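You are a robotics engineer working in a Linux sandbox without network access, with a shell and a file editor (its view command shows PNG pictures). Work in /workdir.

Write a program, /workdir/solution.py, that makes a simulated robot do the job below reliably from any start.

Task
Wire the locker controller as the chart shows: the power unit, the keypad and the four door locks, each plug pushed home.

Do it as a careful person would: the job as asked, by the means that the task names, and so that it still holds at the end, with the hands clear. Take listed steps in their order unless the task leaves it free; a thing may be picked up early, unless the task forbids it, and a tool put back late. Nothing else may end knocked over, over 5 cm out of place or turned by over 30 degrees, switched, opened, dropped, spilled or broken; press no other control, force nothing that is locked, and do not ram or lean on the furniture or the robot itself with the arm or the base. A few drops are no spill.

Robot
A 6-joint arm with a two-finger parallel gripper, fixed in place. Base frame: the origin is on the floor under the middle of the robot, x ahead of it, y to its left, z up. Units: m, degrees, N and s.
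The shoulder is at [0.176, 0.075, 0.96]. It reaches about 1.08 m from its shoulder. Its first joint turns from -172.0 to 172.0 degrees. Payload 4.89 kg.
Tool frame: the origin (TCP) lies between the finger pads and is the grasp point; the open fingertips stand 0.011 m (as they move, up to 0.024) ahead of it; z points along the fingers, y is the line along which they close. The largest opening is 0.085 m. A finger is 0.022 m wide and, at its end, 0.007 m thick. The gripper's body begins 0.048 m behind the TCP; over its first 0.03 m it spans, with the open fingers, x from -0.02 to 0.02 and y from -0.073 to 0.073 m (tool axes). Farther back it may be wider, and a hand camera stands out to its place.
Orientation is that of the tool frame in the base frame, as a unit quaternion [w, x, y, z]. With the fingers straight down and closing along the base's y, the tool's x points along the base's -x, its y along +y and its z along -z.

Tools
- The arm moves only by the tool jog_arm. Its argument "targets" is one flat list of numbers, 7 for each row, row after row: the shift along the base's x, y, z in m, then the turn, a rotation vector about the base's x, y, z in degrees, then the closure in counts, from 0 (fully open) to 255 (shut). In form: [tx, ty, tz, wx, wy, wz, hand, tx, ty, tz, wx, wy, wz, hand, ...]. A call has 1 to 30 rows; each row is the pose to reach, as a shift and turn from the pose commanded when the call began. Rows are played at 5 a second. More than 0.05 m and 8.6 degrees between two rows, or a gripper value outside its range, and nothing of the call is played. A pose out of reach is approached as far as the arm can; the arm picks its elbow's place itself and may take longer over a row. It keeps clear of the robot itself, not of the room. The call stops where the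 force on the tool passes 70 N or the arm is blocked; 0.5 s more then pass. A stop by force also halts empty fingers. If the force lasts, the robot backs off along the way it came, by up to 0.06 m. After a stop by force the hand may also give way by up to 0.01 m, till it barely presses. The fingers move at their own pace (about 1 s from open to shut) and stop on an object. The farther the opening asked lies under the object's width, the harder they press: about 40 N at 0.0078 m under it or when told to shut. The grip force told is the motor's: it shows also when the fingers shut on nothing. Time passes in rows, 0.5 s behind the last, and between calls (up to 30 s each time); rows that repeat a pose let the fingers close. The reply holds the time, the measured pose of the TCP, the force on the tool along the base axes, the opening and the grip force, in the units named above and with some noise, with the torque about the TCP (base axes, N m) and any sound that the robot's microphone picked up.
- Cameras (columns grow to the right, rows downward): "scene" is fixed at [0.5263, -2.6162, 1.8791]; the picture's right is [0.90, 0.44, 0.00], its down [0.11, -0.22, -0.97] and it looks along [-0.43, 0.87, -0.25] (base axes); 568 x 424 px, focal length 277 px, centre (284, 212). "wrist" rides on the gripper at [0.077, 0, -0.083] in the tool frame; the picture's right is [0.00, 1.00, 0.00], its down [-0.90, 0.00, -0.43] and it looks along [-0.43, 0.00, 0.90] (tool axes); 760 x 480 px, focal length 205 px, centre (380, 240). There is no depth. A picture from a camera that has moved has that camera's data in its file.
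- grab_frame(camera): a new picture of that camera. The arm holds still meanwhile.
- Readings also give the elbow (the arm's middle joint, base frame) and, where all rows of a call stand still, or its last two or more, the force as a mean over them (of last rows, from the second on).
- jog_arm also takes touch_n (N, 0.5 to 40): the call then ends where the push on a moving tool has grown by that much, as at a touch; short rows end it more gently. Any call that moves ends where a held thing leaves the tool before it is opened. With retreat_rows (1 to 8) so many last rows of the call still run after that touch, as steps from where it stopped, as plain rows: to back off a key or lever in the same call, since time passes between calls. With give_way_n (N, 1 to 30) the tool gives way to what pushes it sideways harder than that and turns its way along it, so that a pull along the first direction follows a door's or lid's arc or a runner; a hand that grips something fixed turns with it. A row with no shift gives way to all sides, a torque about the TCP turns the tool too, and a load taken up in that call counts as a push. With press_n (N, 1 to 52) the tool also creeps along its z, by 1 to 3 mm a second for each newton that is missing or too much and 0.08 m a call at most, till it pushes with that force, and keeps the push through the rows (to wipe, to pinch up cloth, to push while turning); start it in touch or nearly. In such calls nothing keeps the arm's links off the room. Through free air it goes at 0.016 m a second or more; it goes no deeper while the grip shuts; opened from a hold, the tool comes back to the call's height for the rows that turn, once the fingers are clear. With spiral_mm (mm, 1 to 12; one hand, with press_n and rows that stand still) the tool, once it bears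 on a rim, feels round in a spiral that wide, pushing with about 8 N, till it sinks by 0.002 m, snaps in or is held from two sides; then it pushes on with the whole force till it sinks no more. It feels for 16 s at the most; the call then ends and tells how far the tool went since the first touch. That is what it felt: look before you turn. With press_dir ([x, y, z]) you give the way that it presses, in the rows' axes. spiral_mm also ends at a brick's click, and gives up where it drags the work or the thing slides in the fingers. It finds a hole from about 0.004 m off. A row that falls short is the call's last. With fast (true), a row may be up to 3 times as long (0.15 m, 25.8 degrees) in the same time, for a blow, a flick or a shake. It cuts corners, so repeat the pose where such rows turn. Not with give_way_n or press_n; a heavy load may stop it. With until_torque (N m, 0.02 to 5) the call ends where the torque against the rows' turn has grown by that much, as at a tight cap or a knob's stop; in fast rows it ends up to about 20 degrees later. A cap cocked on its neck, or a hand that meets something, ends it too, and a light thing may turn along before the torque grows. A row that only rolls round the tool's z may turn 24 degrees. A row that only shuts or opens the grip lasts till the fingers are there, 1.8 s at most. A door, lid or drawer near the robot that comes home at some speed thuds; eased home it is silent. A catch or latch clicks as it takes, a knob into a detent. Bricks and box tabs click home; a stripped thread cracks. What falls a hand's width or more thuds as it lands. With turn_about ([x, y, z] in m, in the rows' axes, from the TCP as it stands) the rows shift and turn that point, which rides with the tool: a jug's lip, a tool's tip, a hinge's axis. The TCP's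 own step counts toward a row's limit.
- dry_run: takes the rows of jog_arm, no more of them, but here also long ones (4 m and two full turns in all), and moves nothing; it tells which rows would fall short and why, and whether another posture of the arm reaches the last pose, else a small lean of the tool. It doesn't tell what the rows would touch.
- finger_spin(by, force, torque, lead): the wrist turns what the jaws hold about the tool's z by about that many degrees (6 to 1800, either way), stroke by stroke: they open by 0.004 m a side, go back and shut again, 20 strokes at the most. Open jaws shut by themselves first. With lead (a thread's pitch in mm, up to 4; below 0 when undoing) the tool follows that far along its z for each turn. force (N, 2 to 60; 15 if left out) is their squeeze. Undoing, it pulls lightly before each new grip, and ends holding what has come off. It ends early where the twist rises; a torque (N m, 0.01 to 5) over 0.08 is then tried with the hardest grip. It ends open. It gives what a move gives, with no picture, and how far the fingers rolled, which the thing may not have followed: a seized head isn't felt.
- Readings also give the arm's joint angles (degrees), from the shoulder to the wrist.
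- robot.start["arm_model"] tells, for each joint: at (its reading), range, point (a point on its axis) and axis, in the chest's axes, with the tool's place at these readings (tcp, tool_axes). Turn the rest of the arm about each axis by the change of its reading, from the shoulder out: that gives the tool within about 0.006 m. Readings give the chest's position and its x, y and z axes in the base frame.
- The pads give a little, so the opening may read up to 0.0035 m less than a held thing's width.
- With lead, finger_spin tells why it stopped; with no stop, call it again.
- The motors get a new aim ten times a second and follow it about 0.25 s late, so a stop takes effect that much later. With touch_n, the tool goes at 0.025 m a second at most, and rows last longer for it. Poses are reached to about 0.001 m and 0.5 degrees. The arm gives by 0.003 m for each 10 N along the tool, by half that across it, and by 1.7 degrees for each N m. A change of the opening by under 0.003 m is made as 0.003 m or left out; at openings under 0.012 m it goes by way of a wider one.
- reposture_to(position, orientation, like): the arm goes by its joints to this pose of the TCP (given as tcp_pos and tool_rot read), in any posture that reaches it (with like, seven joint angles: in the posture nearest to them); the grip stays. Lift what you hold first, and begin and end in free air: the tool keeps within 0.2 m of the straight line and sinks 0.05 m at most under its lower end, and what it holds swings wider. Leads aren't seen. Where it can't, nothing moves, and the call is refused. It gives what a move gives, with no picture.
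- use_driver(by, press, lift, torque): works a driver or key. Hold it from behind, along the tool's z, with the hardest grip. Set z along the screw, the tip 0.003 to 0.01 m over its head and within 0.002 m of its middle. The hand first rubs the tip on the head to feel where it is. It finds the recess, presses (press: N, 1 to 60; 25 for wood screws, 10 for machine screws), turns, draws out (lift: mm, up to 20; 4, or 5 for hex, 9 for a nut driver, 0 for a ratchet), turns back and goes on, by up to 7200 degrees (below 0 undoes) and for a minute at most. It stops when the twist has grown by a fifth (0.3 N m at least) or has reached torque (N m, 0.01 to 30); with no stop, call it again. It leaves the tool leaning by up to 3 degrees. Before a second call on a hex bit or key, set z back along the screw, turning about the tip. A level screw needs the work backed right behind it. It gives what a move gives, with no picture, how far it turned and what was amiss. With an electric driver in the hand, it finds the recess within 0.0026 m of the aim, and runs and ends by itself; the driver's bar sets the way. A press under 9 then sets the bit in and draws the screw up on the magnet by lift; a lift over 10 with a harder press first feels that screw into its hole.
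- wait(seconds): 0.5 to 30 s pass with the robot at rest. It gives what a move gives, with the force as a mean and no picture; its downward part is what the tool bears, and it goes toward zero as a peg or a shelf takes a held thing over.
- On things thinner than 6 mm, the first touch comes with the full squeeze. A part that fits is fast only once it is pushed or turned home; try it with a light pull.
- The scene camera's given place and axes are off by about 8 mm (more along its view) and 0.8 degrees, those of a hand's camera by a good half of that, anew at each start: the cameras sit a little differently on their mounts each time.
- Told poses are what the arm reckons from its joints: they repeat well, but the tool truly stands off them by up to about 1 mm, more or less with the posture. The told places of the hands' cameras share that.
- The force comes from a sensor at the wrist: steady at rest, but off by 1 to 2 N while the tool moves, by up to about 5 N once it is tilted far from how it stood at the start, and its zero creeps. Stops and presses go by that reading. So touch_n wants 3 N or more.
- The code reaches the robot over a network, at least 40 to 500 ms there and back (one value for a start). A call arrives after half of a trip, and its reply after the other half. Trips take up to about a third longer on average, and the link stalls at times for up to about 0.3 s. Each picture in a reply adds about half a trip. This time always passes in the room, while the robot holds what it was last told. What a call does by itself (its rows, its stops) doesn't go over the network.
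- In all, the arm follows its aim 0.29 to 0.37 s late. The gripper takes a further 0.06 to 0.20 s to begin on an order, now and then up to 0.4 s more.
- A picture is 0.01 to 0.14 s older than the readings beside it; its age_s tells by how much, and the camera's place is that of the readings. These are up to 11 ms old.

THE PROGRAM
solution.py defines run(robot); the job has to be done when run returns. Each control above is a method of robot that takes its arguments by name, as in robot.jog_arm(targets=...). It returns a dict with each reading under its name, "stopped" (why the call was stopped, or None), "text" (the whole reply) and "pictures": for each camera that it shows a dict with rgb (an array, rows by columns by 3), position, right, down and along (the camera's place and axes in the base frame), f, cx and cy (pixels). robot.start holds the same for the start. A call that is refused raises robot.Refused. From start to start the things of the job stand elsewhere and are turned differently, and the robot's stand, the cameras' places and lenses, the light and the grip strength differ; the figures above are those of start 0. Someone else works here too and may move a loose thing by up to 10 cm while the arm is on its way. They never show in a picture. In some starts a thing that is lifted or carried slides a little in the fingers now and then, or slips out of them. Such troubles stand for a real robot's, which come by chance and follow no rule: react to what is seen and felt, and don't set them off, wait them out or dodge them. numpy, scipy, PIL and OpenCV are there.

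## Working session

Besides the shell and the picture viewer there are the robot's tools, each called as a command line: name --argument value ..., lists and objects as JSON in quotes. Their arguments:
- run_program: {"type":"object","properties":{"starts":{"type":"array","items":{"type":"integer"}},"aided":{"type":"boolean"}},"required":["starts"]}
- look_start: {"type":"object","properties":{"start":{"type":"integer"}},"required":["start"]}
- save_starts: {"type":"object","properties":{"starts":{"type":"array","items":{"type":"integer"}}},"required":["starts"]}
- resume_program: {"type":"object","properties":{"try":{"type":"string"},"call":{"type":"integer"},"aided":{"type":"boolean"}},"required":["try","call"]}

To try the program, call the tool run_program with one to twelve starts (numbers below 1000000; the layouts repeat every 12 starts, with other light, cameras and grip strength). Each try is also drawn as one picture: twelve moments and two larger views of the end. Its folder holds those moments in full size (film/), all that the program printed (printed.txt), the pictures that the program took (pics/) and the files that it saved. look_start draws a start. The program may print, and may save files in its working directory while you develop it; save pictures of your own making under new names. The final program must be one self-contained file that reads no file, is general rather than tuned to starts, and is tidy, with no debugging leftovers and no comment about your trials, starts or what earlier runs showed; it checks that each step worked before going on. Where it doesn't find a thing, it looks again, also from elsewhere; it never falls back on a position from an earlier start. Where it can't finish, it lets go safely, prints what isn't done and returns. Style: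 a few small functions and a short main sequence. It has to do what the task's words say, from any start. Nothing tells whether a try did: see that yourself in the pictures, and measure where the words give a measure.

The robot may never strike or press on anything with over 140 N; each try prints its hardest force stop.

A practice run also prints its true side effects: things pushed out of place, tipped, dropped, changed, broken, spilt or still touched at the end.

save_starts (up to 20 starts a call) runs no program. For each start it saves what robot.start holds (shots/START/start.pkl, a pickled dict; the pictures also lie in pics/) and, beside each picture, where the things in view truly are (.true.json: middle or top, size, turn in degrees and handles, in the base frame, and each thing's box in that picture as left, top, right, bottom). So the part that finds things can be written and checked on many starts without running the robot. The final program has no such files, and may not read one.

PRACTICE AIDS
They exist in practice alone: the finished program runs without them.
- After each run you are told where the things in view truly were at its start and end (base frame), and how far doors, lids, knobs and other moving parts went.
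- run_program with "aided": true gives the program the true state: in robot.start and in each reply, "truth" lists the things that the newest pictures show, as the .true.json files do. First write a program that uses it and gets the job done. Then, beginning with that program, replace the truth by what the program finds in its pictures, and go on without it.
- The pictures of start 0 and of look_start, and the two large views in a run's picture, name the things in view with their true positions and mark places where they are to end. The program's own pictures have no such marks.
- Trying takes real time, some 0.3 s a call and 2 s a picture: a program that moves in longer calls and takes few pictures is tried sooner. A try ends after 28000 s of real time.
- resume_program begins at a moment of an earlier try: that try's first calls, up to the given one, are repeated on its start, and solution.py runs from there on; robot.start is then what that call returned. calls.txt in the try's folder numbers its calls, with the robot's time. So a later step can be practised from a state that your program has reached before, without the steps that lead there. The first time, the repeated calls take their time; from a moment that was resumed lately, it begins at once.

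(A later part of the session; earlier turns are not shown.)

```bash
cd /workdir && sed -n 1,420p solution.py
```

```text
"""Wires the locker controller as its chart shows.

Work is done in the bench frame: the origin is on the bench top under the middle of the
controller's front, x points into the sockets, y to the left, z up. Poses are 4x4 matrices.
A plug's frame sits in the middle of its body, with x toward its pin.
"""
import functools
import itertools
from collections import Counter, namedtuple

import cv2
import numpy as np
from numpy.linalg import inv, norm
from scipy import ndimage
from scipy.optimize import least_squares, linear_sum_assignment
from scipy.spatial.transform import Rotation

# The equipment, in m. Socket offsets only centre the search for each socket.
SOCKETS = {
    "power unit": (0.39, "round"), "lock 1": (0.275, "square"), "lock 2": (0.185, "square"),
    "POWER": (0.10, "round"), "A": (0.06, "square"), "B": (0.02, "square"),
    "C": (-0.02, "square"), "D": (-0.06, "square"), "KEYS": (-0.10, "flat"),
    "lock 3": (-0.185, "square"), "lock 4": (-0.275, "square"), "keypad": (-0.39, "flat"),
}
MOUTH = {"round": (0.0062, 0.0062), "square": (0.0128, 0.0092), "flat": (0.0132, 0.0057)}
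SOCKET_HEIGHT, DEVICE_HEIGHT = 0.032, 0.050
LID = (0.076, 0.246)


# ---------------------------------------------------------------- geometry

def pose(position=(0, 0, 0), yaw=0.0, pitch=0.0, roll=0.0):
    matrix = np.eye(4)
    matrix[:3, :3] = Rotation.from_euler("ZYX", [yaw, pitch, roll], degrees=True).as_matrix()
    matrix[:3, 3] = position
    return matrix


def hand(position, yaw=0.0, lean=0.0):
    """Fingers down and leaning forward along yaw, with the camera behind them."""
    return pose(position, yaw, 180 - lean)


def twist(vector):
    """The pose of a shift (m) followed by a rotation vector (rad)."""
    matrix = pose(vector[:3])
    matrix[:3, :3] = Rotation.from_rotvec(vector[3:6]).as_matrix()
    return matrix


def turned(matrix, point, yaw):
    """A pose, turned about the vertical through a point."""
    return pose(point, yaw) @ pose(-point) @ matrix


def heading(vector):
    return np.degrees(np.arctan2(vector[1], vector[0]))


def apply(matrix, points):
    return np.asarray(points) @ matrix[:3, :3].T + matrix[:3, 3]


class View(namedtuple("View", "rgb camera f centre shares", defaults=[None])):
    """A picture with its camera's pose and, once tinted, each pixel's share of each lead's colour."""

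    def moved(self, before=np.eye(4), after=np.eye(4)):
        return self._replace(camera=before @ self.camera @ after)

    def project(self, points):
        local = (points - self.camera[:3, 3]) @ self.camera[:3, :3]
        return self.centre + self.f * local[..., :2] / np.maximum(local[..., 2:], 1e-6)

    def rays(self, pixels):
        local = np.insert((pixels - self.centre) / self.f, 2, 1.0, axis=-1)
        return local / norm(local, axis=-1, keepdims=True) @ self.camera[:3, :3].T

    def sample(self, points, image=None):
        """What the picture shows at a grid of points."""
        pixels = self.project(points).clip(-9, 9999).astype(np.float32)
        image = self.rgb if image is None else image
        return cv2.remap(image.astype(np.float32), pixels[..., 0], pixels[..., 1], cv2.INTER_LINEAR)


def grid(xs, ys, zs):
    """Points of a plane: one of the three arguments is a number."""
    return np.stack(np.meshgrid(xs, ys, zs, indexing="ij"), -1).squeeze()


def view_of(picture):
    camera = pose(picture["position"])
    camera[:3, :3] = Rotation.from_matrix(np.c_[picture["right"], picture["down"], picture["along"]]).as_matrix()
    return View(picture["rgb"], camera, picture["f"], np.array([picture["cx"], picture["cy"]]) - 0.5)


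# ---------------------------------------------------------------- devices and chart

def green_mask(rgb):
    """The pixels that are green against the picture's own colour cast."""
    red, green, blue = np.moveaxis(np.log(cv2.GaussianBlur(rgb.astype(np.float32), (0, 0), 0.8) + 4), -1, 0)
    greenness = 2 * green - red - blue
    return ((greenness > np.median(greenness) + 0.5) & (green > red + 0.14)).astype(np.uint8)


def outlines(mask, gap):
    """The outlines of a mask's patches, joined across gaps of this many rows and columns."""
    joined = cv2.morphologyEx(mask, cv2.MORPH_CLOSE, np.ones(gap))
    return cv2.findContours(joined, cv2.RETR_EXTERNAL, cv2.CHAIN_APPROX_NONE)[0]


def find_controller(view):
    """The bench frame as the controller's green lid gives it, or None. The lid's size tells its depth."""
    step, eye = 0.002, view.camera[:3, 3]
    points = grid(np.arange(-0.6, 1.3, step), np.arange(-1.3, 1.3, step), 0.8)
    green = (view.sample(points, green_mask(view.rgb)) > 0.5).astype(np.uint8)
    found = []
    for contour in outlines(green, (5, 5)) + outlines(green, (15, 15)):
        corners = points[0, 0] + step * np.c_[cv2.boxPoints(cv2.minAreaRect(contour))[:, ::-1], np.zeros(4)]
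        short, long = sorted(np.diff(corners[:3], axis=0), key=norm)
        scale = LID[1] / max(norm(long), step)
        misfit = abs(scale * norm(short) - LID[0])
        middle = eye + scale * (corners.mean(0) - eye)
        faces_robot = abs(short @ middle) > 0.6 * norm(short) * norm(middle[:2])
        if 0.8 < scale < 1.25 and misfit < 0.015 and faces_robot:
            inward = short / norm(short) * np.sign(short @ middle)
            front = middle - inward * (LID[0] / 2 + 0.003) - (0, 0, DEVICE_HEIGHT)
            found.append((misfit, pose(front, heading(inward))))
    return min(found, key=lambda item: item[0])[1] if found else None


def socket_template(kind, dark_face, step):
    y, z = np.meshgrid(np.arange(-0.011, 0.0111, step), np.arange(-0.008, 0.0081, step), indexing="ij")
    width, height = MOUTH[kind]
    outside = np.hypot(y, z) - width / 2 if kind == "round" else np.maximum(abs(y) - width / 2, abs(z) - height / 2)
    shade = np.where(outside < 0, 0.0, np.where(outside < 0.001, 1.0, 0.07 if dark_face else 0.85))
    return ndimage.gaussian_filter(shade, 0.0005 / step).astype(np.float32)


def spot_socket(view, name, guess, reach):
    """The pixel of a socket's middle, looked for within reach of guess, or None."""
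    step = 0.00025
    ray = guess - view.camera[:3, 3]
    pixel = view.project(guess)
    if norm(ray) > 0.27 or ray[0] < 0.5 * norm(ray) or not (
            40 < pixel[0] < 720 and 25 < pixel[1] < 232 + 0.3 * max(abs(pixel[0] - 380) - 50, 0)):
        return None
    kind = SOCKETS[name][1]
    template = socket_template(kind, name.isupper() or name == "keypad", step)
    ys, zs = (guess[k] + np.arange(-reach - half, reach + half, step) for k, half in ((1, 0.011), (2, 0.008)))
    face = cv2.GaussianBlur(view.sample(grid(guess[0], ys, zs)).mean(-1), (0, 0), 1.0)
    score = cv2.matchTemplate(face, template, cv2.TM_CCOEFF_NORMED)
    peak = np.unravel_index(score.argmax(), score.shape)
    if score[peak] < 0.6 or min(peak) < 2 or min(np.subtract(score.shape, peak)) < 3:
        return None
    row, column = np.add(ndimage.center_of_mass(np.maximum(score - 0.85 * score[peak], 0)),
                         np.subtract(template.shape, 1) / 2)
    return view.project(np.array([guess[0], ys[0] + row * step, zs[0] + column * step]))


def adjust(views, sockets, mount, reach):
    """Refines the sockets' places together with the way the camera sits on its mount."""
    sightings = []
    for index, view in enumerate(views):
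        for number, name in enumerate(SOCKETS):
            pixel = spot_socket(view.moved(after=twist(mount)), name, sockets[number], reach)
            if pixel is not None:
                sightings.append((index, number, *pixel))
    sightings = np.array(sightings).reshape(-1, 4)
    which_view, which_socket = sightings[:, :2].astype(int).T

    def errors(unknowns):
        places = unknowns[6:].reshape(-1, 3)
        pixels = np.array([view.moved(after=twist(unknowns[:6])).project(places) for view in views])
        return np.r_[(pixels[which_view, which_socket] - sightings[:, 2:]).ravel(),
                     20 * unknowns[:6], 2 * (places - sockets).ravel()]

    fit = least_squares(errors, np.r_[mount, sockets.ravel()], loss="soft_l1", f_scale=0.3, x_scale=0.001)
    misses = norm(fit.fun[:2 * len(sightings)].reshape(-1, 2), axis=1)
    support = np.bincount(which_socket[misses < 1.0], minlength=len(SOCKETS))
    return fit.x[6:].reshape(-1, 3), fit.x[:6], support


def row_frame(sockets):
    """The bench frame that a row of sockets gives."""
    slope, offset = np.polyfit(sockets[:, 1], sockets[:, 0], 1)
    middle = sockets[[name.isupper() for name in SOCKETS]].mean(0)
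    return pose([offset + slope * middle[1], middle[1], sockets[:, 2].mean() - SOCKET_HEIGHT],
                -np.degrees(np.arctan(slope)))


GLYPHS = {"A": ".###. .###. ##.## ##.## ##### ##### ##.##", "B": "####. ##.## ##.## ####. ##.## ##.## #####",
          "C": ".###. ##.## ##.## ##... ##.## ##.## .###.", "D": "####. ##.## ##.## ##.## ##.## ##.## ####."}


def letter_on(view, hull):
    """The white letter on one of the chart's green tags, upright and scaled to 10 x 14."""
    corners = cv2.approxPolyN(hull, 4).reshape(4, 2).astype(np.float32)
    offsets = corners - corners.mean(0)
    corners = corners[np.argsort(np.arctan2(offsets[:, 1], offsets[:, 0]))]
    warp = cv2.getPerspectiveTransform(corners, np.float32([[240, 90], [0, 90], [0, 0], [240, 0]]))
    tag = cv2.warpPerspective(view.rgb[..., 0].astype(np.float32), warp, (240, 90), flags=cv2.INTER_CUBIC)[7:-7, 70:-70]
    rows, columns = np.nonzero(tag > (np.median(tag) + np.percentile(tag, 97)) / 2)
    letter = tag[rows.min():rows.max() + 1, columns.min():columns.max() + 1]
    return cv2.resize(letter, (10, 14), interpolation=cv2.INTER_AREA)


def letter_tags(view):
    """The outlines of the chart's green tags that bear a single letter, from top to bottom."""
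    green = green_mask(view.rgb)
    tags = []
    for contour in outlines(green, (1, 25)):
        hull = cv2.convexHull(contour)
        left, top, width, height = cv2.boundingRect(hull)
        band = green[top + height // 3:top + 2 * height // 3, left:left + width]
        if 500 < cv2.contourArea(hull) < 12000 and 1.4 < width / height < 4.5 and 0.6 < band.min(0).mean() < 0.93:
            tags.append((top + height / 2, hull))
    return [hull for _, hull in sorted(tags, key=lambda tag: -tag[0])]


def read_chart(view):
    """The letters beside LOCK 1 to LOCK 4, or None."""
    tags = letter_tags(view)
    if len(tags) != 4:
        return None
    glyphs = [np.kron([[c == "#" for c in row] for row in rows.split()], np.ones((2, 2))) for rows in GLYPHS.values()]
    glyphs = np.array([ndimage.gaussian_filter(glyph, 1.0, mode="constant").ravel() for glyph in glyphs])
    letters = np.array([letter_on(view, tag).ravel() for tag in tags])
    likeness = np.corrcoef(letters - letters.mean(0), glyphs - glyphs.mean(0))[:4, 4:]
    rows, columns = linear_sum_assignment(-likeness)
    return [list(GLYPHS)[k] for k in columns] if likeness[rows, columns].min() > 0.2 else None


# ---------------------------------------------------------------- plugs

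# Each lead's look against the bench top: log red/green, log blue/green, half the log brightness.
TINTS = {"black": (0.145, -0.09, -0.38), "white": (0.16, -0.16, 0.22), "red": (1.08, -0.21, -0.16),
         "yellow": (0.36, -1.27, -0.02), "green": (-0.51, -0.54, -0.18), "blue": (-0.21, 0.40, -0.09)}
COLOURED = ("red", "yellow", "green", "blue")
PINS = {"round": (0.009, 0.005, 0.005), "square": (0.012, 0.0113, 0.0078), "flat": (0.008, 0.011, 0.0045)}
BODY = np.array([0.028, 0.016, 0.015])
TAIL = -0.026

Plug = namedtuple("Plug", "colour pose score")


def pin_of(colour):
    return PINS[{"black": "round", "white": "flat"}.get(colour, "square")]


def box(size, middle=(0, 0, 0)):
    return np.array(list(itertools.product((-0.5, 0.5), repeat=3))) * size + middle


def ring(x, radius):
    return [(x, radius * np.cos(angle), radius * np.sin(angle)) for angle in np.arange(8) * np.pi / 4]


RELIEF = ring(-BODY[0] / 2, 0.005) + ring(TAIL, 0.0023)
STUB = ring(TAIL, 0.0023) + ring(TAIL - 0.012, 0.0023)


def tinted(view):
    """The view with its colour shares, judged against the bench top around each pixel."""
    logs = np.log(cv2.GaussianBlur(view.rgb.astype(np.float32), (0, 0), 0.6) + 8)
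    tints = logs @ np.float32([[1, 0, 1 / 6], [-1, -1, 1 / 6], [0, 1, 1 / 6]])
    coarse = cv2.resize(tints, None, fx=0.125, fy=0.125, interpolation=cv2.INTER_AREA)
    rays = view.rays(grid(np.arange(4, tints.shape[0], 8), np.arange(4, tints.shape[1], 8), 0)[..., 1::-1])
    hits = view.camera[:3, 3] + rays * view.camera[2, 3] / np.maximum(-rays[..., 2:], 1e-6)
    bench = (hits[..., 0] > -0.29) & (hits[..., 0] < -0.01) & (abs(hits[..., 1]) < 0.6)
    bench[30:] = False
    usual = np.median(coarse[bench] if bench.any() else coarse.reshape(-1, 3), axis=0)
    bare = (bench & (norm(coarse - usual, axis=-1) < 0.12)).astype(np.float32)[..., None]
    local = (ndimage.gaussian_filter(coarse * bare, (5, 5, 0)) + 0.02 * usual) / (
        ndimage.gaussian_filter(bare, (5, 5, 0)) + 0.02)
    tints -= cv2.resize(local, tints.shape[1::-1])
    return view._replace(shares={colour: share(tints, colour) for colour in TINTS})


def share(tints, colour):
    """How much of a pixel has this colour, from 0 to 1. Black is told from shadow mainly by its hue."""
    weights = np.float32([1, 1, 0.5 if colour == "black" else 1])
    tints, axis = tints * weights, np.float32(TINTS[colour]) * weights
    along = tints @ axis / (axis @ axis)
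    across = norm(tints - along[..., None] * axis, axis=-1) / norm(axis)
    return np.clip((along - 0.3) / 0.4, 0, 1) * np.clip(3.5 - 5 * across / np.maximum(along, 0.8), 0, 1)


def foreign(view, colour, among=TINTS):
    """How much of each pixel belongs to other leads."""
    return np.minimum(sum(view.shares[other] for other in among if other != colour), 1)


def cover(view, points, pixels, rim=0.0):
    """How much of each pixel a convex body covers, from 0 to 1. rim rounds it out, in m."""
    corners = view.project(points)
    corners = corners[cv2.convexHull(corners.astype(np.float32), returnPoints=False).ravel()]
    edges = np.roll(corners, -1, axis=0) - corners
    normals = edges[:, ::-1] * (1, -1) / (norm(edges, axis=1, keepdims=True) + 1e-9)
    outside = (np.tensordot(normals, pixels, (1, 2)) - (corners * normals).sum(1)[:, None, None]).max(0)
    scale = view.f / max((points[0] - view.camera[:3, 3]) @ view.camera[:3, 2], 0.01)
    return 0.5 - 0.5 * np.tanh((outside - rim * scale) / 0.6)


def drawing(view, colour, plug_pose, pixels):
    """One layer for each part of a plug that has a shade of its own."""
    def part(points, rim=0.0):
        return cover(view, apply(plug_pose, points), pixels, rim)

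    length, width, height = pin_of(colour)
    toward = np.sign(apply(inv(plug_pose), view.camera[:3, 3])[0])
    pin = [part(box((length, width, height), ((BODY[0] + length) / 2, 0, 0))),
           part(box((length - 0.001, width, 0), ((BODY[0] + length - 0.001) / 2, 0, height / 2)))]
    body = [part(box(BODY - 0.002), 0.0008), part(box((0, 0.015, 0.014), (toward * 0.0137, 0, 0))),
            part(box((0.0262, 0.0147, 0), (0, 0, 0.007)))]
    relief = [part(RELIEF)]
    near, far = (pin, relief) if toward > 0 else (relief, pin)
    return np.dstack([layer * (1 - body[0]) for layer in far] + [layer * (1 - near[0]) for layer in body] + near)


def detail(image, blur):
    """The image without its grain and its soft shadows."""
    image = image.astype(np.float64)
    return cv2.GaussianBlur(image, (0, 0), blur) - cv2.GaussianBlur(image, (0, 0), 2 * blur + 1.2)


def patch(view, colour, plug_pose, blur, half_width, pin=True):
    """The pixels round a plug, which of them count, and their detail."""
    ahead = pin_of(colour)[0] if pin else -0.011
    region = apply(plug_pose, box((0.044 + ahead, 2 * half_width, 0.019), (ahead / 2, 0, 0)))
    corners, size = view.project(region), view.rgb.shape[1::-1]
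    left, top = np.clip(corners.min(0) - 4, 0, np.subtract(size, 9)).astype(int)
    right, bottom = np.clip(corners.max(0) + 5, (left + 9, top + 9), size).astype(int)
    pixels = np.dstack(np.meshgrid(np.arange(left, right), np.arange(top, bottom))).astype(float)
    cord = cover(view, apply(plug_pose, ring(TAIL + 0.002, 0.004) + ring(TAIL - 0.02, 0.009)), pixels)
    metal = cover(view, apply(plug_pose, box((0.016, 0.014, 0.01), (0.021, 0, 0))), pixels)
    others = foreign(view, colour, COLOURED)[top:bottom, left:right]
    others += (colour != "white") * view.shares["white"][top:bottom, left:right] * (1 - metal)
    keep = (cover(view, region, pixels) > 0.5) & (cord < 0.5) & ~ndimage.binary_dilation(others > 0.5, iterations=3)
    return pixels, keep, detail(view.rgb[top:bottom, left:right], blur)[keep]


def fit_plug(views, colour, guess, spread, blurs=(0.8,), half_width=0.012, pin=True):
    """Fits a plug's drawing to pictures. spread: how far off the guess may be (x, y, z, roll, pitch, yaw)."""
    spread = np.array(spread)
    free, change = np.flatnonzero(spread), np.zeros(6)

    def misfits(values):
        change[free] = values
        errors = []
        for view, (pixels, keep, seen) in zip(views, patches):
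            drawn = detail(drawing(view, colour, guess @ twist(change), pixels), blur)[keep]
            shades = np.linalg.solve(drawn.T @ drawn + 0.01 * np.eye(6), drawn.T @ seen)
            errors.append((drawn @ shades - seen).ravel() / (seen.std() + 1e-6))
        return np.concatenate(errors + [1.5 * values / spread[free]])

    for blur in blurs:
        patches = [patch(view, colour, guess @ twist(change), blur, half_width, pin) for view in views]
        if min(len(seen) for _, _, seen in patches) < 60:
            return Plug(colour, guess, 0.0)
        fit = least_squares(misfits, change[free], x_scale=spread[free], loss="soft_l1", max_nfev=10, ftol=1e-3)
        errors = misfits(fit.x)[:-len(free)]
    return Plug(colour, guess @ twist(change), 1 - np.mean(errors ** 2))


def on_top(view, plug_pose, shares):
    """The mean of a colour's shares over a plug's top."""
    top = grid(np.arange(-0.011, 0.0111, 0.002), np.arange(-0.006, 0.0061, 0.002), 0.0065)
    return view.sample(apply(plug_pose, top), shares).mean()


def outline_matches(view, colour, spot):
    """For each turn, the flat-lying plug near spot that best fills its colour's patch. Other leads may hide parts."""
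    middle = np.array([*spot, BODY[2] / 2])
    scale = view.f / ((middle - view.camera[:3, 3]) @ view.camera[:3, 2])
    half, slack = int(0.048 * scale), int(0.018 * scale)
    span = np.arange(-half - slack, half + slack + 1)
    pixels = (view.project(middle) + np.dstack(np.meshgrid(span, span))).astype(np.float32)
    own, hidden = (cv2.remap(image, pixels, None, cv2.INTER_LINEAR)
                   for image in (view.shares[colour], foreign(view, colour)))
    for yaw in range(0, 360, 8):
        parts = [cover(view, apply(pose(middle, yaw), points), pixels[slack:-slack, slack:-slack])
                 for points in (box(BODY), RELIEF, STUB)]
        inside = np.max(parts, axis=0).astype(np.float32)
        rim = cv2.dilate(inside, None, iterations=max(round(0.004 * scale), 2)) - cv2.dilate(inside, None)
        scores = (cv2.matchTemplate(own - 0.6 * (1 - own) * (1 - hidden), inside / inside.sum(), cv2.TM_CCORR)
                  - cv2.matchTemplate(own, rim / rim.sum(), cv2.TM_CCORR))
        _, score, _, peak = cv2.minMaxLoc(scores)
        ray = view.rays(view.project(middle) + peak - slack)
        yield Plug(colour, pose(view.camera[:3, 3] + ray * (middle[2] - view.camera[2, 3]) / ray[2], yaw), score)


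def lying_plug(view, colour, spot):
    """The plug of this colour that lies on the bench at about this spot."""
    matches = sorted(outline_matches(view, colour, spot), key=lambda match: -match.score)
    reverse = next(match for match in matches if match.pose[:3, 0] @ matches[0].pose[:3, 0] < -0.8)
    plugs = []
    for match in (matches[0], reverse):
        plug = fit_plug([view], colour, match.pose, (0.004, 0.002, 0, 0, 0, 0.1), (1.6, 0.8))
        plugs.append(plug._replace(score=match.score * (0.5 + plug.score)))
    return max(plugs, key=lambda plug: plug.score)


def in_sight(view, points):
    """Whether points show in the picture, clear of the fingers."""
    column, row = np.moveaxis(view.project(points), -1, 0)
    return (column > 12) & (column < 748) & (row > 10) & (row < 236 + 0.4 * np.maximum(abs(column - 380) - 50, 0))


def find_plugs(view, colour, middle, radius):
    """The loose plugs of one colour within radius of middle."""
    step = 0.002
    span = np.arange(-radius, radius, step)
    points = grid(middle[0] + span, middle[1] + span, 0.010)
    seen = view.sample(points, view.shares[colour]) * (in_sight(view, points) & (abs(points[..., 0] + 0.148) < 0.14))
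    blobs = ndimage.gaussian_filter(seen, 0.005 / step) - ndimage.gaussian_filter(seen, 0.018 / step)
    peaks = np.argwhere((blobs == ndimage.maximum_filter(blobs, 11)) & (blobs > 0.26))
    peaks = sorted(peaks, key=lambda peak: -blobs[tuple(peak)])[:4]
    plugs = [lying_plug(view, colour, points[tuple(peak)][:2]) for peak in peaks]
    return [plug for plug in plugs if plug.score > 0.26 and plug.pose[0, 3] + 0.018 * abs(plug.pose[0, 0]) < 0]
```

```bash
cd /workdir && sed -n 420,990p solution.py
```

```text
def resting(plug):
    """The plug set flat on the bench, or on one edge of its body, unless it clearly lies higher."""
    pitch = -np.degrees(np.arcsin(plug.pose[2, 0]))
    if plug.pose[2, 3] > BODY[2] / 2 + 0.0025:
        return plug
    pitch = 0 if -4 < pitch < 1.5 else pitch
    height = BODY[2] / 2 + BODY[0] / 2 * abs(np.sin(np.radians(pitch)))
    return plug._replace(pose=pose((*plug.pose[:2, 3], height), heading(plug.pose[:, 0]), pitch))


def room_on_bench(view, colour, middle):
    """Points on the open bench round middle, how far each is from other leads, and whether it shows this lead."""
    step = 0.002
    points = grid(np.arange(-0.26, -0.05, step), middle[1] + np.arange(-0.2, 0.2, step), 0.003)
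    busy = (view.sample(points, foreign(view, colour)) > 0.5) | ~in_sight(view, points)
    room = step * ndimage.distance_transform_edt(np.pad(~busy, 1))[1:-1, 1:-1]
    pieces = ndimage.label(view.sample(points, view.shares[colour]) > 0.7, np.ones((3, 3)))[0]
    lengths = step * np.array([0] + [max(pieces[extent].shape) for extent in ndimage.find_objects(pieces)])
    return points.reshape(-1, 3), room.ravel(), lengths[pieces].ravel() > 0.019


def free_cord(view, colour, place):
    """A pose along the lead's cord, a little way from place and with room for the fingers, or None."""
    points, room, on_cord = room_on_bench(view, colour, place)
    away = norm(points - place, axis=1)
    merit = np.where(on_cord & (away > 0.045) & (room > 0), np.minimum(room, 0.024) - 0.1 * abs(away - 0.07), -1)
    stretch = points[on_cord & (norm(points - points[merit.argmax()], axis=1) < 0.012)]
    if merit.max() == -1 or len(stretch) < 8:
        return None
    along = np.linalg.svd(stretch - stretch.mean(0))[2][0]
    return pose(stretch.mean(0), heading(along if along[0] > 0 else -along))


# ---------------------------------------------------------------- arm

SHUT, NARROW, AJAR, OPEN = 255, 216, 182, 130
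FULL_STRETCH = 0.814
WRIST_RANGE = 170
CARRY_HEIGHT = 0.06
MOST_FAILURES = 40


class Arm:
    """The robot, moved and read in the bench frame."""

    def __init__(self, robot):
        self.robot, self.reading = robot, robot.start
        self.bench, self.mount, self.closure = np.eye(4), np.zeros(6), SHUT
        self.sounds = ""

    def tool(self):
        matrix = pose(self.reading["tcp_pos"])
        matrix[:3, :3] = Rotation.from_quat(np.roll(self.reading["tool_rot"], -1)).as_matrix()
        return inv(self.bench) @ matrix

    def holds(self):
        return self.closure == SHUT and self.reading["opening"] > 0.013

    def look(self):
        picture = self.robot.grab_frame(camera="wrist")["pictures"]["wrist"]
        return tinted(view_of(picture).moved(inv(self.bench), twist(self.mount)))

    def posture(self, tool):
        """At this tool pose: the span from shoulder to wrist (m) and the last joint's angle."""
        tool = self.bench @ tool
        wrist = tool[:3, 3] - 0.2421 * tool[:3, 2] - (0.06, 0, 0.96)
        turn = np.arctan2(wrist[1], wrist[0]) - np.arcsin(0.134 / max(norm(wrist[:2]), 0.134))
        side = np.array([-np.sin(turn), np.cos(turn), 0])
        link = np.cross(tool[:3, 2], side)
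        link /= norm(link)
        return norm(wrist - 0.134 * side - 0.1 * link), heading((tool[:3, 1] @ side, tool[:3, 1] @ link))

    def in_reach(self, tool):
        """The pose, drawn toward the robot and turned off the wrist's stop as far as needed."""
        inward = (inv(self.bench)[:3, 3] - tool[:3, 3]) * (1, 1, 0)
        while self.posture(tool)[0] > FULL_STRETCH:
            tool = pose(0.0005 * inward / norm(inward)) @ tool
        angle = self.posture(tool)[1]
        return turned(tool, tool[:3, 3], angle - np.clip(angle, -WRIST_RANGE, WRIST_RANGE))

    def play(self, poses, **options):
        """Runs through tool poses in one call. True if nothing stopped it."""
        start = self.bench @ self.tool()
        rows = []
        for goal in self.bench @ np.array(poses):
            turn = Rotation.from_matrix(goal[:3, :3] @ start[:3, :3].T).as_rotvec(degrees=True)
            rows += [*(goal[:3, 3] - start[:3, 3]), *turn, self.closure]
        self.reading = self.robot.jog_arm(targets=[float(value) for value in rows], **options)
        self.sounds += self.reading["text"].partition("heard:")[2].partition("\n")[0]
        return not self.reading["stopped"]

    def path(self, goal, step):
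        """Poses on the straight way to goal, turning the way that the wrist allows."""
        start, goal = self.tool(), self.in_reach(goal)
        first, last = (Rotation.from_matrix((end @ hand((0, 0, 0)))[:3, :3]).as_euler("ZYX", degrees=True)
                       for end in (start, goal))
        turn = last - first
        turn[0] += 360 * round((self.posture(start)[1] - self.posture(goal)[1] - turn[0]) / 360)
        shift = goal[:3, 3] - start[:3, 3]
        count = int(max(norm(shift) / step, abs(turn).sum() / 8)) + 1
        return [self.in_reach(pose(start[:3, 3] + part * shift, *(first + part * turn)) @ hand((0, 0, 0)))
                for part in np.arange(1, count + 1) / count]

    def move(self, goal, step=0.04, **options):
        """Goes to a pose, in several calls if it is far. True if nothing stopped it."""
        for _ in range(6):
            path = self.path(goal, step)
            if not self.play(path[:18] + path[:18][-1:] * 2, **options):
                return False
            if len(path) <= 18:
                return True
        return False

    def settle(self, goal, **options):
        """Moves, then takes out what is left of the error."""
        for _ in range(3):
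            if not self.move(goal, **options):
                return False
            if norm(self.tool()[:3, 3] - goal[:3, 3]) < 0.0005:
                break
        return True

    def shift(self, vector, **options):
        return self.move(pose(vector) @ self.tool(), **options)

    def grip(self, closure):
        """Sets the fingers and returns their opening."""
        self.closure = closure
        self.play([self.tool()] * 4)
        return self.reading["opening"]


def vantage(target, yaw, lean, away):
    """The hand pose that shows target this far away from the camera, clear of the fingers."""
    return hand(target, yaw, lean) @ pose((0.3 * away - 0.076, 0, 0.083 - 0.954 * away))


# ---------------------------------------------------------------- looking round

class Stuck(Exception):
    """The job can't go on."""


def find_bench(arm):
    for bearing, height in ((0, 1.15), (45, 1.15), (10, 1.05), (-45, 1.15), (-25, 1.05), (30, 1.05)):
        arm.move(pose(yaw=bearing) @ hand((0.55, 0, height), 0, 20))
        bench = find_controller(arm.look())
        if bench is not None:
            arm.move(bench @ hand((-0.05, 0, 0.26), 0, 20))
            bench = find_controller(arm.look())
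        if bench is not None:
            return bench
    raise Stuck("the controller was not found")


def measure_sockets(arm):
    """Sets the bench frame and the camera's mount, and returns each socket's place."""
    sockets = np.array([(0, y, SOCKET_HEIGHT) for y, _ in SOCKETS.values()])
    views = []
    arm.move(hand((-0.05, 0, 0.2), 0, 20))
    for away in (0.17, 0.15, 0.19):
        for y, yaw, lean in ((0, 0, 20), (0.04, -40, 35), (0, 0, 52), (-0.04, 40, 35), (0.2, 35, 35), (0.35, 35, 40),
                             (0.33, -15, 35), (0.2, -20, 40), (-0.2, 15, 40), (-0.2, -35, 35), (-0.32, -15, 45),
                             (-0.38, -45, 45)):
            arm.move(vantage((0, y, SOCKET_HEIGHT), yaw, lean, away))
            views.append(arm.look().moved(after=inv(twist(arm.mount))))
        for reach in (0.015, 0.008, 0.003):
            sockets, arm.mount, support = adjust(views, sockets, arm.mount, reach)
        if support.min() >= 2:
            frame = row_frame(sockets)
            arm.bench = arm.bench @ frame
            return {name: np.array([0, y, SOCKET_HEIGHT]) for name, y in zip(SOCKETS, apply(inv(frame), sockets)[:, 1])}
    raise Stuck("not all sockets were found")


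def study_chart(arm):
    """The controller socket of each lock. Two readings have to agree."""
    readings = []
    for position in ((0.1, -0.1, 0.28), (0.1, -0.06, 0.26), (0.06, -0.12, 0.27), (0.04, 0, 0.3), (0.08, -0.18, 0.3)):
        arm.move(hand(position, 0, 55))
        letters = read_chart(arm.look())
        if letters and letters in readings:
            return {f"lock {number}": letter for number, letter in enumerate(letters, 1)}
        readings.append(letters)
    raise Stuck("the chart could not be read")


def distance(plug, other):
    return norm(plug.pose[:3, 3] - other.pose[:3, 3])


def distinct(plugs):
    """The plugs, best first, each only once."""
    kept = []
    for plug in sorted(plugs, key=lambda plug: -plug.score):
        if all(plug.colour != other.colour or distance(plug, other) > 0.022 for other in kept):
            kept.append(plug)
    return kept


def scan(arm, wanted):
    """The loose plugs of each colour, from left to right. wanted tells how many there should be."""
    plugs, wide = [], (0.5, 0.16, -0.16, -0.5)
    for x, stations in ((-0.16, (0.32, 0, -0.32)), (-0.24, wide), (-0.08, wide)):
        missing = [colour for colour in wanted if sum(plug.colour == colour for plug in plugs) < wanted[colour]]
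        for y in stations[::1 if arm.tool()[1, 3] > 0 else -1] if missing else ():
            arm.move(vantage((x + 0.09, y, 0), 0, 0, 0.32))
            view = arm.look()
            for colour in missing:
                plugs = distinct(plugs + find_plugs(view, colour, (x, y), 0.24))
    best = {colour: [plug for plug in plugs if plug.colour == colour][:count] for colour, count in wanted.items()}
    return {colour: sorted(found, key=lambda plug: -plug.pose[1, 3]) for colour, found in best.items()}


def gap_at(arm, colour, socket):
    """The gap between a socket's face and the plug in it, or None if it is empty."""
    arm.move(vantage(seat(socket)[:3, 3], 0, 0, 0.17))
    view = arm.look()
    plug = max((fit_plug([view], colour, seat(socket, gap), (0.004, 0.002, 0, 0, 0, 0.05), (1.6, 0.8), pin=False)
                for gap in (0, 0.005, 0.01)), key=lambda plug: plug.score)
    there = plug.score > 0.25 and on_top(view, plug.pose, view.shares[colour]) > 0.5
    return -plug.pose[0, 3] - BODY[0] / 2 if there else None


# ---------------------------------------------------------------- handling

def hand_outline():
    """Points on the outside of the hand and its camera in the tool frame, with the fingers ajar."""
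    profile = np.array([(0.011, 0.012, 0.0235), (0.011, 0.0195, 0.0235), (0.011, 0.02, -0.012),
                        (0.0135, 0.045, -0.025), (0.0135, 0.067, -0.07)])
    edge = np.vstack([np.linspace(start, end, 7) for start, end in zip(profile, profile[1:])])
    camera = box((0.036, 0.05, 0.036), (0.08, 0, -0.088))
    return np.vstack([edge * (x, y, 1) for x in (-1, 0, 1) for y in (-1, 1)] + [camera])


HAND_OUTLINE = hand_outline()


def clearance(tool, taken):
    """How far the hand stays from the bench, the devices and the plugs in the taken sockets."""
    x, y, z = apply(tool, HAND_OUTLINE).T
    plugs = [np.max([TAIL - BODY[0] / 2 - x, abs(y - socket[1]) - 0.008, z - 0.04], axis=0) for socket in taken]
    return np.min([z + 0.0015, np.maximum(-x, z - DEVICE_HEIGHT), *plugs])


def hold(lean, roll=0.0):
    """The tool's pose in the frame of the plug that it holds. The fingertips pass over cords on the bench."""
    sine, cosine = np.sin(np.radians(lean)), np.cos(np.radians(lean))
    tips = 0.0045 + 0.0001 * abs(roll) - BODY[2] / 2
    return pose(roll=roll) @ hand((-0.002 - 0.0185 * sine, 0, tips + 0.0235 * cosine + 0.011 * sine), 0, lean)


def seat(socket, gap=0.0, slant=0.0):
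    """A plug's pose with this gap between its body and the socket's face, slanted about the socket's mouth."""
    return pose(socket, slant, 0, slant) @ pose((-BODY[0] / 2 - gap, 0, 0))


def slant_for(arm, socket, grasp):
    """The least slant, within the socket's play, at which the arm can push a plug home. None if there is none."""
    return next((slant for slant in (0, 1, -1, 2, -2, 3, -3, 4, -4)
                 if arm.posture(seat(socket, -0.012, slant) @ grasp)[0] < FULL_STRETCH - 0.003), None)


def plan_grasp(arm, plug, socket, taken):
    """The hand's lean and roll that best suit both taking the plug and pushing it home."""
    options = []
    for lean, roll in itertools.product((0, 5, 10, 16, 22, 28, 34, 40, 46), (0, 5, -5, 10, -10)):
        tool, stretch = plug.pose @ hold(lean, roll), arm.posture(seat(socket, -0.012) @ hold(lean))[0]
        trouble = max(0.003 - clearance(tool, taken), 0) + max(arm.posture(tool)[0] - 0.805, 0)
        strain = 20 if slant_for(arm, socket, hold(lean)) is None else 200 * max(stretch - 0.795, 0)
        options.append((1e4 * trouble + strain + 0.3 * abs(roll) + 0.02 * abs(lean - 10), lean, roll))
    return min(options)[1:]


def close_look(arm, plug, socket, taken):
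    """The plug as it lies now, seen from the side and from above, and the picture from above. None if it is gone."""
    for _ in range(3):
        hover = pose((0, 0, 0.06)) @ plug.pose @ hold(*plan_grasp(arm, plug, socket, taken))
        across = plug.pose[:3, 1] * -np.sign(plug.pose[:3, 1] @ (plug.pose[:3, 3] - inv(arm.bench)[:3, 3]))
        views = []
        for offset in (0.07 * across + (0, 0, 0.025), (0, 0, 0)):
            arm.move(pose(offset) @ hover)
            views.append(arm.look())
        seen = [find_plugs(view, plug.colour, plug.pose[:2, 3], 0.13) for view in views]
        if not any(seen):
            return None
        before, plug = plug, min(seen[1] or seen[0], key=lambda other: distance(other, plug))
        if distance(before, plug) < 0.02 and before.pose[:3, 0] @ plug.pose[:3, 0] > 0.8:
            if any(distance(other, plug) < 0.006 for other in seen[0]):
                plug = resting(fit_plug(views, plug.colour, plug.pose, (0.005, 0.005, 0.003, 0, 0.05, 0.1), (1.6, 0.8)))
            return plug, views[1]
    return None


def let_go(arm, closure=AJAR):
    arm.grip(closure)
    arm.move(pose((0, 0, max(0.1 - arm.tool()[2, 3], 0.03))) @ arm.tool(), step=0.02)


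def take(arm, tool, closure=AJAR):
    """Comes down gently and shuts the fingers, unless one has landed on something. Returns the width held."""
    arm.closure, tool = closure, arm.in_reach(tool)
    arm.move(pose((0, 0, 0.05)) @ tool)
    if arm.move(pose((0, 0, 0.002)) @ tool, step=0.004, touch_n=8):
        arm.settle(tool, touch_n=6)
    return arm.grip(SHUT) if arm.tool()[2, 3] - tool[2, 3] < 0.0012 else 0.0


def push(arm, grasp, socket, slant, force):
    """Pushes the held plug along its socket till the force has grown by this much. Returns the gap that is left."""
    ahead = seat(socket, 0, slant)[:3, 0]
    steps = np.arange(0.0015, max((seat(socket, -0.022) @ grasp - arm.tool())[0, 3], 0.002), 0.0015)[:30]
    arm.play([pose(step * ahead) @ arm.tool() for step in steps], touch_n=force)
    return -(arm.tool() @ inv(grasp))[0, 3] - BODY[0] / 2


def push_in(arm, colour, grasp, socket, slant):
    """Pushes harder only once the pin has entered, and once more after the snap. Ends "home", "jammed" or "outside"."""
    arm.sounds = ""
    for force in (22, 40, 40):
        gap = push(arm, grasp, socket, slant, force)
        if "snap" in arm.sounds:
            push(arm, grasp, socket, slant, max(force, 32))
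            return "home"
        if gap > pin_of(colour)[0] - 0.002 or not arm.holds():
            return "outside"
    return "jammed"


def insert(arm, colour, grasp, socket):
    """Carries the held plug to its socket and pushes it home, trying round the mouth if it does not enter."""
    slant = slant_for(arm, socket, grasp)
    raised = pose((-0.01, 0, CARRY_HEIGHT - SOCKET_HEIGHT))
    if slant is None or not arm.move(raised @ seat(socket, 0.025, slant) @ grasp, touch_n=12):
        return False
    for y, z in ((0, 0), (0.0013, 0), (-0.0013, 0), (0, 0.002), (0, -0.002), (0.0026, 0), (-0.0026, 0), (0, -0.004)):
        aim = socket + (0, y, z + 0.0004)
        standoff = seat(aim, pin_of(colour)[0] + 0.009, slant) @ grasp
        if not (arm.holds() and arm.settle(standoff, touch_n=12)):
            break
        outcome = push_in(arm, colour, grasp, aim, slant)
        if outcome == "home":
            return True
        arm.move(standoff, step=0.005)
        if outcome == "jammed":
            break
    return False


def free_spot(view, plug):
    """A flat pose on the open bench near the plug, turned as the plug is."""
    wish = np.array([min(plug.pose[0, 3], -0.12), np.clip(plug.pose[1, 3], -0.33, 0.4), 0])
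    points, room, _ = room_on_bench(view, plug.colour, wish)
    spot = points[np.argmax(np.minimum(room, 0.028) - 0.15 * norm(points - wish, axis=1))]
    return pose((*spot[:2], BODY[2] / 2), heading(plug.pose[:, 0]))


def put_down(arm, spot, grasp):
    """Lowers the held plug to a pose on the bench."""
    arm.move(pose((0, 0, 0.04)) @ spot @ grasp, touch_n=15)
    arm.move(spot @ grasp, step=0.004, touch_n=8)


def straighten(arm, anchor, side, grasp):
    """Gently draws the lead straight from the socket for its other end, so that it untwists when it is let go."""
    way = pose((-0.04, anchor[1], CARRY_HEIGHT), 110 * side)
    if arm.move(way @ pose((0.28, 0, 0)) @ grasp, touch_n=10):
        arm.move(way @ pose((0.42, 0, 0)) @ grasp, step=0.002, touch_n=3.5)


def roll_over(arm, start, side, grasp):
    """Lets a loose lead hang from its held plug and lays it down sideways, which turns it a quarter round."""
    for along, height, yaw in ((-0.04, 0.37, 0), (0.21, 0.16, 0), (0.28, CARRY_HEIGHT, 25)):
        place = (-0.09, np.clip(start[1], -0.25, 0.25) + side * along, height)
        arm.move(pose(place, -side * yaw) @ grasp, touch_n=10)


def drag_out(arm, colour, place):
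    """Pulls a plug that is hard to get at into the open, by a free stretch of its cord."""
    arm.move(vantage((np.clip(place[0], -0.14, -0.08), place[1], 0), 0, 0, 0.24))
    cord = free_cord(arm.look(), colour, place)
    if cord is None:
        return
    away = (cord[:3, 3] - place) * (1, 1, 0)
    pull = 0.07 * away / norm(away) - (0.04, 0, 0)
    pull[0] = max(pull[0], -0.25 - cord[0, 3])
    tool = hand((*cord[:2, 3], 0.0252), heading(cord[:, 0]))
    if any(0.0005 < take(arm, tool, closure) < 0.007 for closure in (NARROW, AJAR)):
        arm.shift((0, 0, 0.012), touch_n=10)
        arm.shift(pull, step=0.008, touch_n=10)
    let_go(arm)


def lift(arm, plug, taken):
    """Draws the held plug back from under any cord on its pin, then raises it."""
    back = pose((0, 0, 0.004) - 0.018 * plug.pose[:3, 0] * (1, 1, 0)) @ arm.tool()
    if clearance(back, taken) > 0.003:
        arm.move(back, step=0.01, touch_n=10)
    return arm.shift((0, 0, CARRY_HEIGHT - plug.pose[2, 3]), touch_n=10) and arm.holds()


def pick_up(arm, plug, socket, taken, misses):
    """Lifts a plug and returns the grasp and a spot to put it back. Or else readies it for the next try."""
    arm.closure = AJAR
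    arm.move(pose((0, 0, 0.12)) @ plug.pose @ hold(10))
    plug, view = close_look(arm, plug, socket, taken) or (plug, None)
    if view is None and misses % 3 != 2:
        return None
    lean, roll = plan_grasp(arm, plug, socket, taken)
    tool = plug.pose @ hold(lean, roll)
    blocked = clearance(tool, taken) < 0 or arm.posture(tool)[0] > FULL_STRETCH
    if blocked or misses % 3 == 2 or (misses % 3 == 0 and on_top(view, plug.pose, foreign(view, plug.colour)) > 0.1):
        drag_out(arm, plug.colour, plug.pose[:3, 3])
        return None
    width = take(arm, tool)
    grasp = pose((0, 0, arm.tool()[2, 3] - tool[2, 3])) @ hold(lean)
    gripped = 0.014 < width < 0.0185
    if gripped and lift(arm, plug, taken):
        if roll == 0 or pin_of(plug.colour) == PINS["round"]:
            return grasp, free_spot(view, plug)
        put_down(arm, free_spot(view, plug), grasp)  # A rolled hand holds a keyed pin askew.
    let_go(arm)
    if not gripped:
        drag_out(arm, plug.colour, plug.pose[:3, 3])
    return None


def stays_home(arm, colour, socket):
    """Whether a look shows the socket's plug home. One that stands out is first pushed again."""
    gap = gap_at(arm, colour, socket)
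    if gap is not None and gap > 0.0008:
        grasp = hold(*plan_grasp(arm, Plug(colour, seat(socket, gap), 1), socket, []))
        if take(arm, seat(socket, gap) @ grasp) > 0.014:
            push(arm, grasp, socket, 0, 36)
        let_go(arm)
        gap = gap_at(arm, colour, socket)
    return gap is not None and gap < 0.003


# ---------------------------------------------------------------- the job

# By socket name: its place, its lead's colour, the socket at the lead's other end, and how the work on it stands.
Job = namedtuple("Job", "sockets leads partner seated failures misses")


def share_out(chart, loose, sockets):
    """Each lead's two sockets. Locks get the coloured leads that lie nearest to them."""
    locks = list(chart.items())
    middles = [np.mean([plug.pose[1, 3] for plug in loose[colour]] or 0) for colour in COLOURED]
    distances = np.subtract.outer(middles, [np.mean([sockets[name][1] for name in pair]) for pair in locks])
    order = linear_sum_assignment(distances ** 2)[1]
    return {"black": ("power unit", "POWER"), "white": ("keypad", "KEYS"),
            **{colour: locks[k] for colour, k in zip(COLOURED, order)}}


def plan_job(arm, chart, sockets, seated):
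    links = share_out(chart, scan(arm, dict.fromkeys(TINTS, 2)), sockets)
    leads = {name: colour for colour, names in links.items() for name in names}
    partner = {name: other for names in links.values() for name, other in (names, names[::-1])}
    return Job(sockets, leads, partner, seated, Counter(), Counter())


def plugs_for(arm, job):
    """Looks for the loose plugs and gives each its socket."""
    empty = [name for name in job.sockets if name not in job.seated]
    plugs = {}
    for colour, found in scan(arm, Counter(job.leads[name] for name in empty)).items():
        names = [name for name in empty if job.leads[name] == colour]
        if len(found) == 1:
            names.sort(key=lambda name: abs(job.sockets[name][1] - found[0].pose[1, 3]))
        plugs.update(zip(names, found))
    return plugs


def best_first(job, plugs):
    """The socket to fill next, so that few plugs come to lie under cords and leads are finished in the task's order."""
    sockets, partner, failures = job.sockets, job.partner, job.failures

    def place(name, dragged):
        anchor = sockets[partner[name]][:2] - (0.08, 0)
        way = plugs[name].pose[:2, 3] - anchor
        return anchor + way * (min(0.3 / norm(way), 1) if dragged and partner[name] in plugs else 1)

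    @functools.cache
    def harm(name, last, other, dragged):
        start, end = sockets[name][:2], sockets[partner[name]][:2]
        route = [start, start - (0.07, 0)]
        route += [(start + end) / 2 - (0.12, 0), end - (0.07, 0)] if last else [place(partner[name], True)]
        cord = np.vstack([np.linspace(a, b, 20) for a, b in zip(route, route[1:])])
        spot = place(other, dragged)
        risk = np.exp(-(norm(cord - spot, axis=1).min() / 0.035) ** 2) + 3 * np.exp(-(norm(start - spot) / 0.06) ** 2)
        rank = [{"black": 0, "white": 1}.get(plugs[which].colour, 2) for which in (name, other)]
        return (risk * (other != partner[name]) + 2.5 * (last and rank[0] > rank[1])
                + 0.3 * (spot[0] - plugs[name].pose[0, 3]) + 6 * (failures[name] // 4 > failures[other] // 4))

    @functools.cache
    def plan(left):
        costs = {name: sum(harm(name, partner[name] not in left, other, partner[other] not in left)
                           for other in left - {name}) + plan(left - {name})[0] for name in left}
        return min(((cost, name) for name, cost in costs.items()), default=(0, None))

    return plan(frozenset(plugs))[1]


def deliver(arm, job, name, grasp, spot):
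    """Plugs the held plug in, or else lays it down again so that it comes to lie flat."""
    socket, other = job.sockets[name], job.sockets[job.partner[name]]
    side = np.sign(socket[1] - other[1])
    on_its_side = arm.reading["opening"] < (BODY[1] + BODY[2]) / 2
    home = insert(arm, job.leads[name], grasp, socket)
    if not home and arm.holds():
        arm.shift((0, 0, max(CARRY_HEIGHT - (arm.tool() @ inv(grasp))[2, 3], 0)), touch_n=15)
        if on_its_side and job.partner[name] not in job.seated:
            roll_over(arm, other, side, grasp)
        elif on_its_side or job.failures[name] % 2:
            straighten(arm, other, side, grasp)
        else:
            put_down(arm, spot, grasp)
    let_go(arm, AJAR if home else OPEN)
    return home


def fill(arm, job, name, plug):
    """One go at a socket. True if its plug is then seen to be home."""
    colour, socket = job.leads[name], job.sockets[name]
    if plug is None:
        home = stays_home(arm, colour, socket)
        if not home:
            drag_out(arm, colour, socket)
        return home
    held = pick_up(arm, plug, socket, [job.sockets[taken] for taken in job.seated], job.misses[name])
    job.misses[name] = 0 if held else job.misses[name] + 1
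    return held is not None and deliver(arm, job, name, *held) and stays_home(arm, colour, socket)


def wire(arm, job):
    """Fills the sockets one by one, and looks at them all again at the end."""
    while len(job.seated) < len(job.sockets) and sum(job.failures.values()) < MOST_FAILURES:
        plugs = plugs_for(arm, job)
        name = best_first(job, plugs) or min(job.sockets.keys() - job.seated, key=lambda name: job.failures[name])
        if fill(arm, job, name, plugs.get(name)):
            job.seated.add(name)
        else:
            job.failures[name] += 1
        if len(job.seated) == len(job.sockets):
            lost = [name for name, socket in job.sockets.items() if not stays_home(arm, job.leads[name], socket)]
            job.seated.difference_update(lost)
            job.failures.update(lost)


def withdraw(arm):
    """Sets down whatever is still held and takes the hand clear."""
    if arm.holds():
        arm.shift((0, 0, -CARRY_HEIGHT), step=0.004, touch_n=8)
    let_go(arm)


def run(robot):
    arm, seated = Arm(robot), set()
    try:
        arm.bench = find_bench(arm)
        chart = study_chart(arm)
        sockets = measure_sockets(arm)
        wire(arm, plan_job(arm, chart, sockets, seated))
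    except (Stuck, robot.Refused) as trouble:
        print("Stopped:", trouble)
    withdraw(arm)
    missing = [name for name in SOCKETS if name not in seated]
    print(f"Not done: no plug is home in {', '.join(missing)}." if missing else "All twelve plugs are home.")
```

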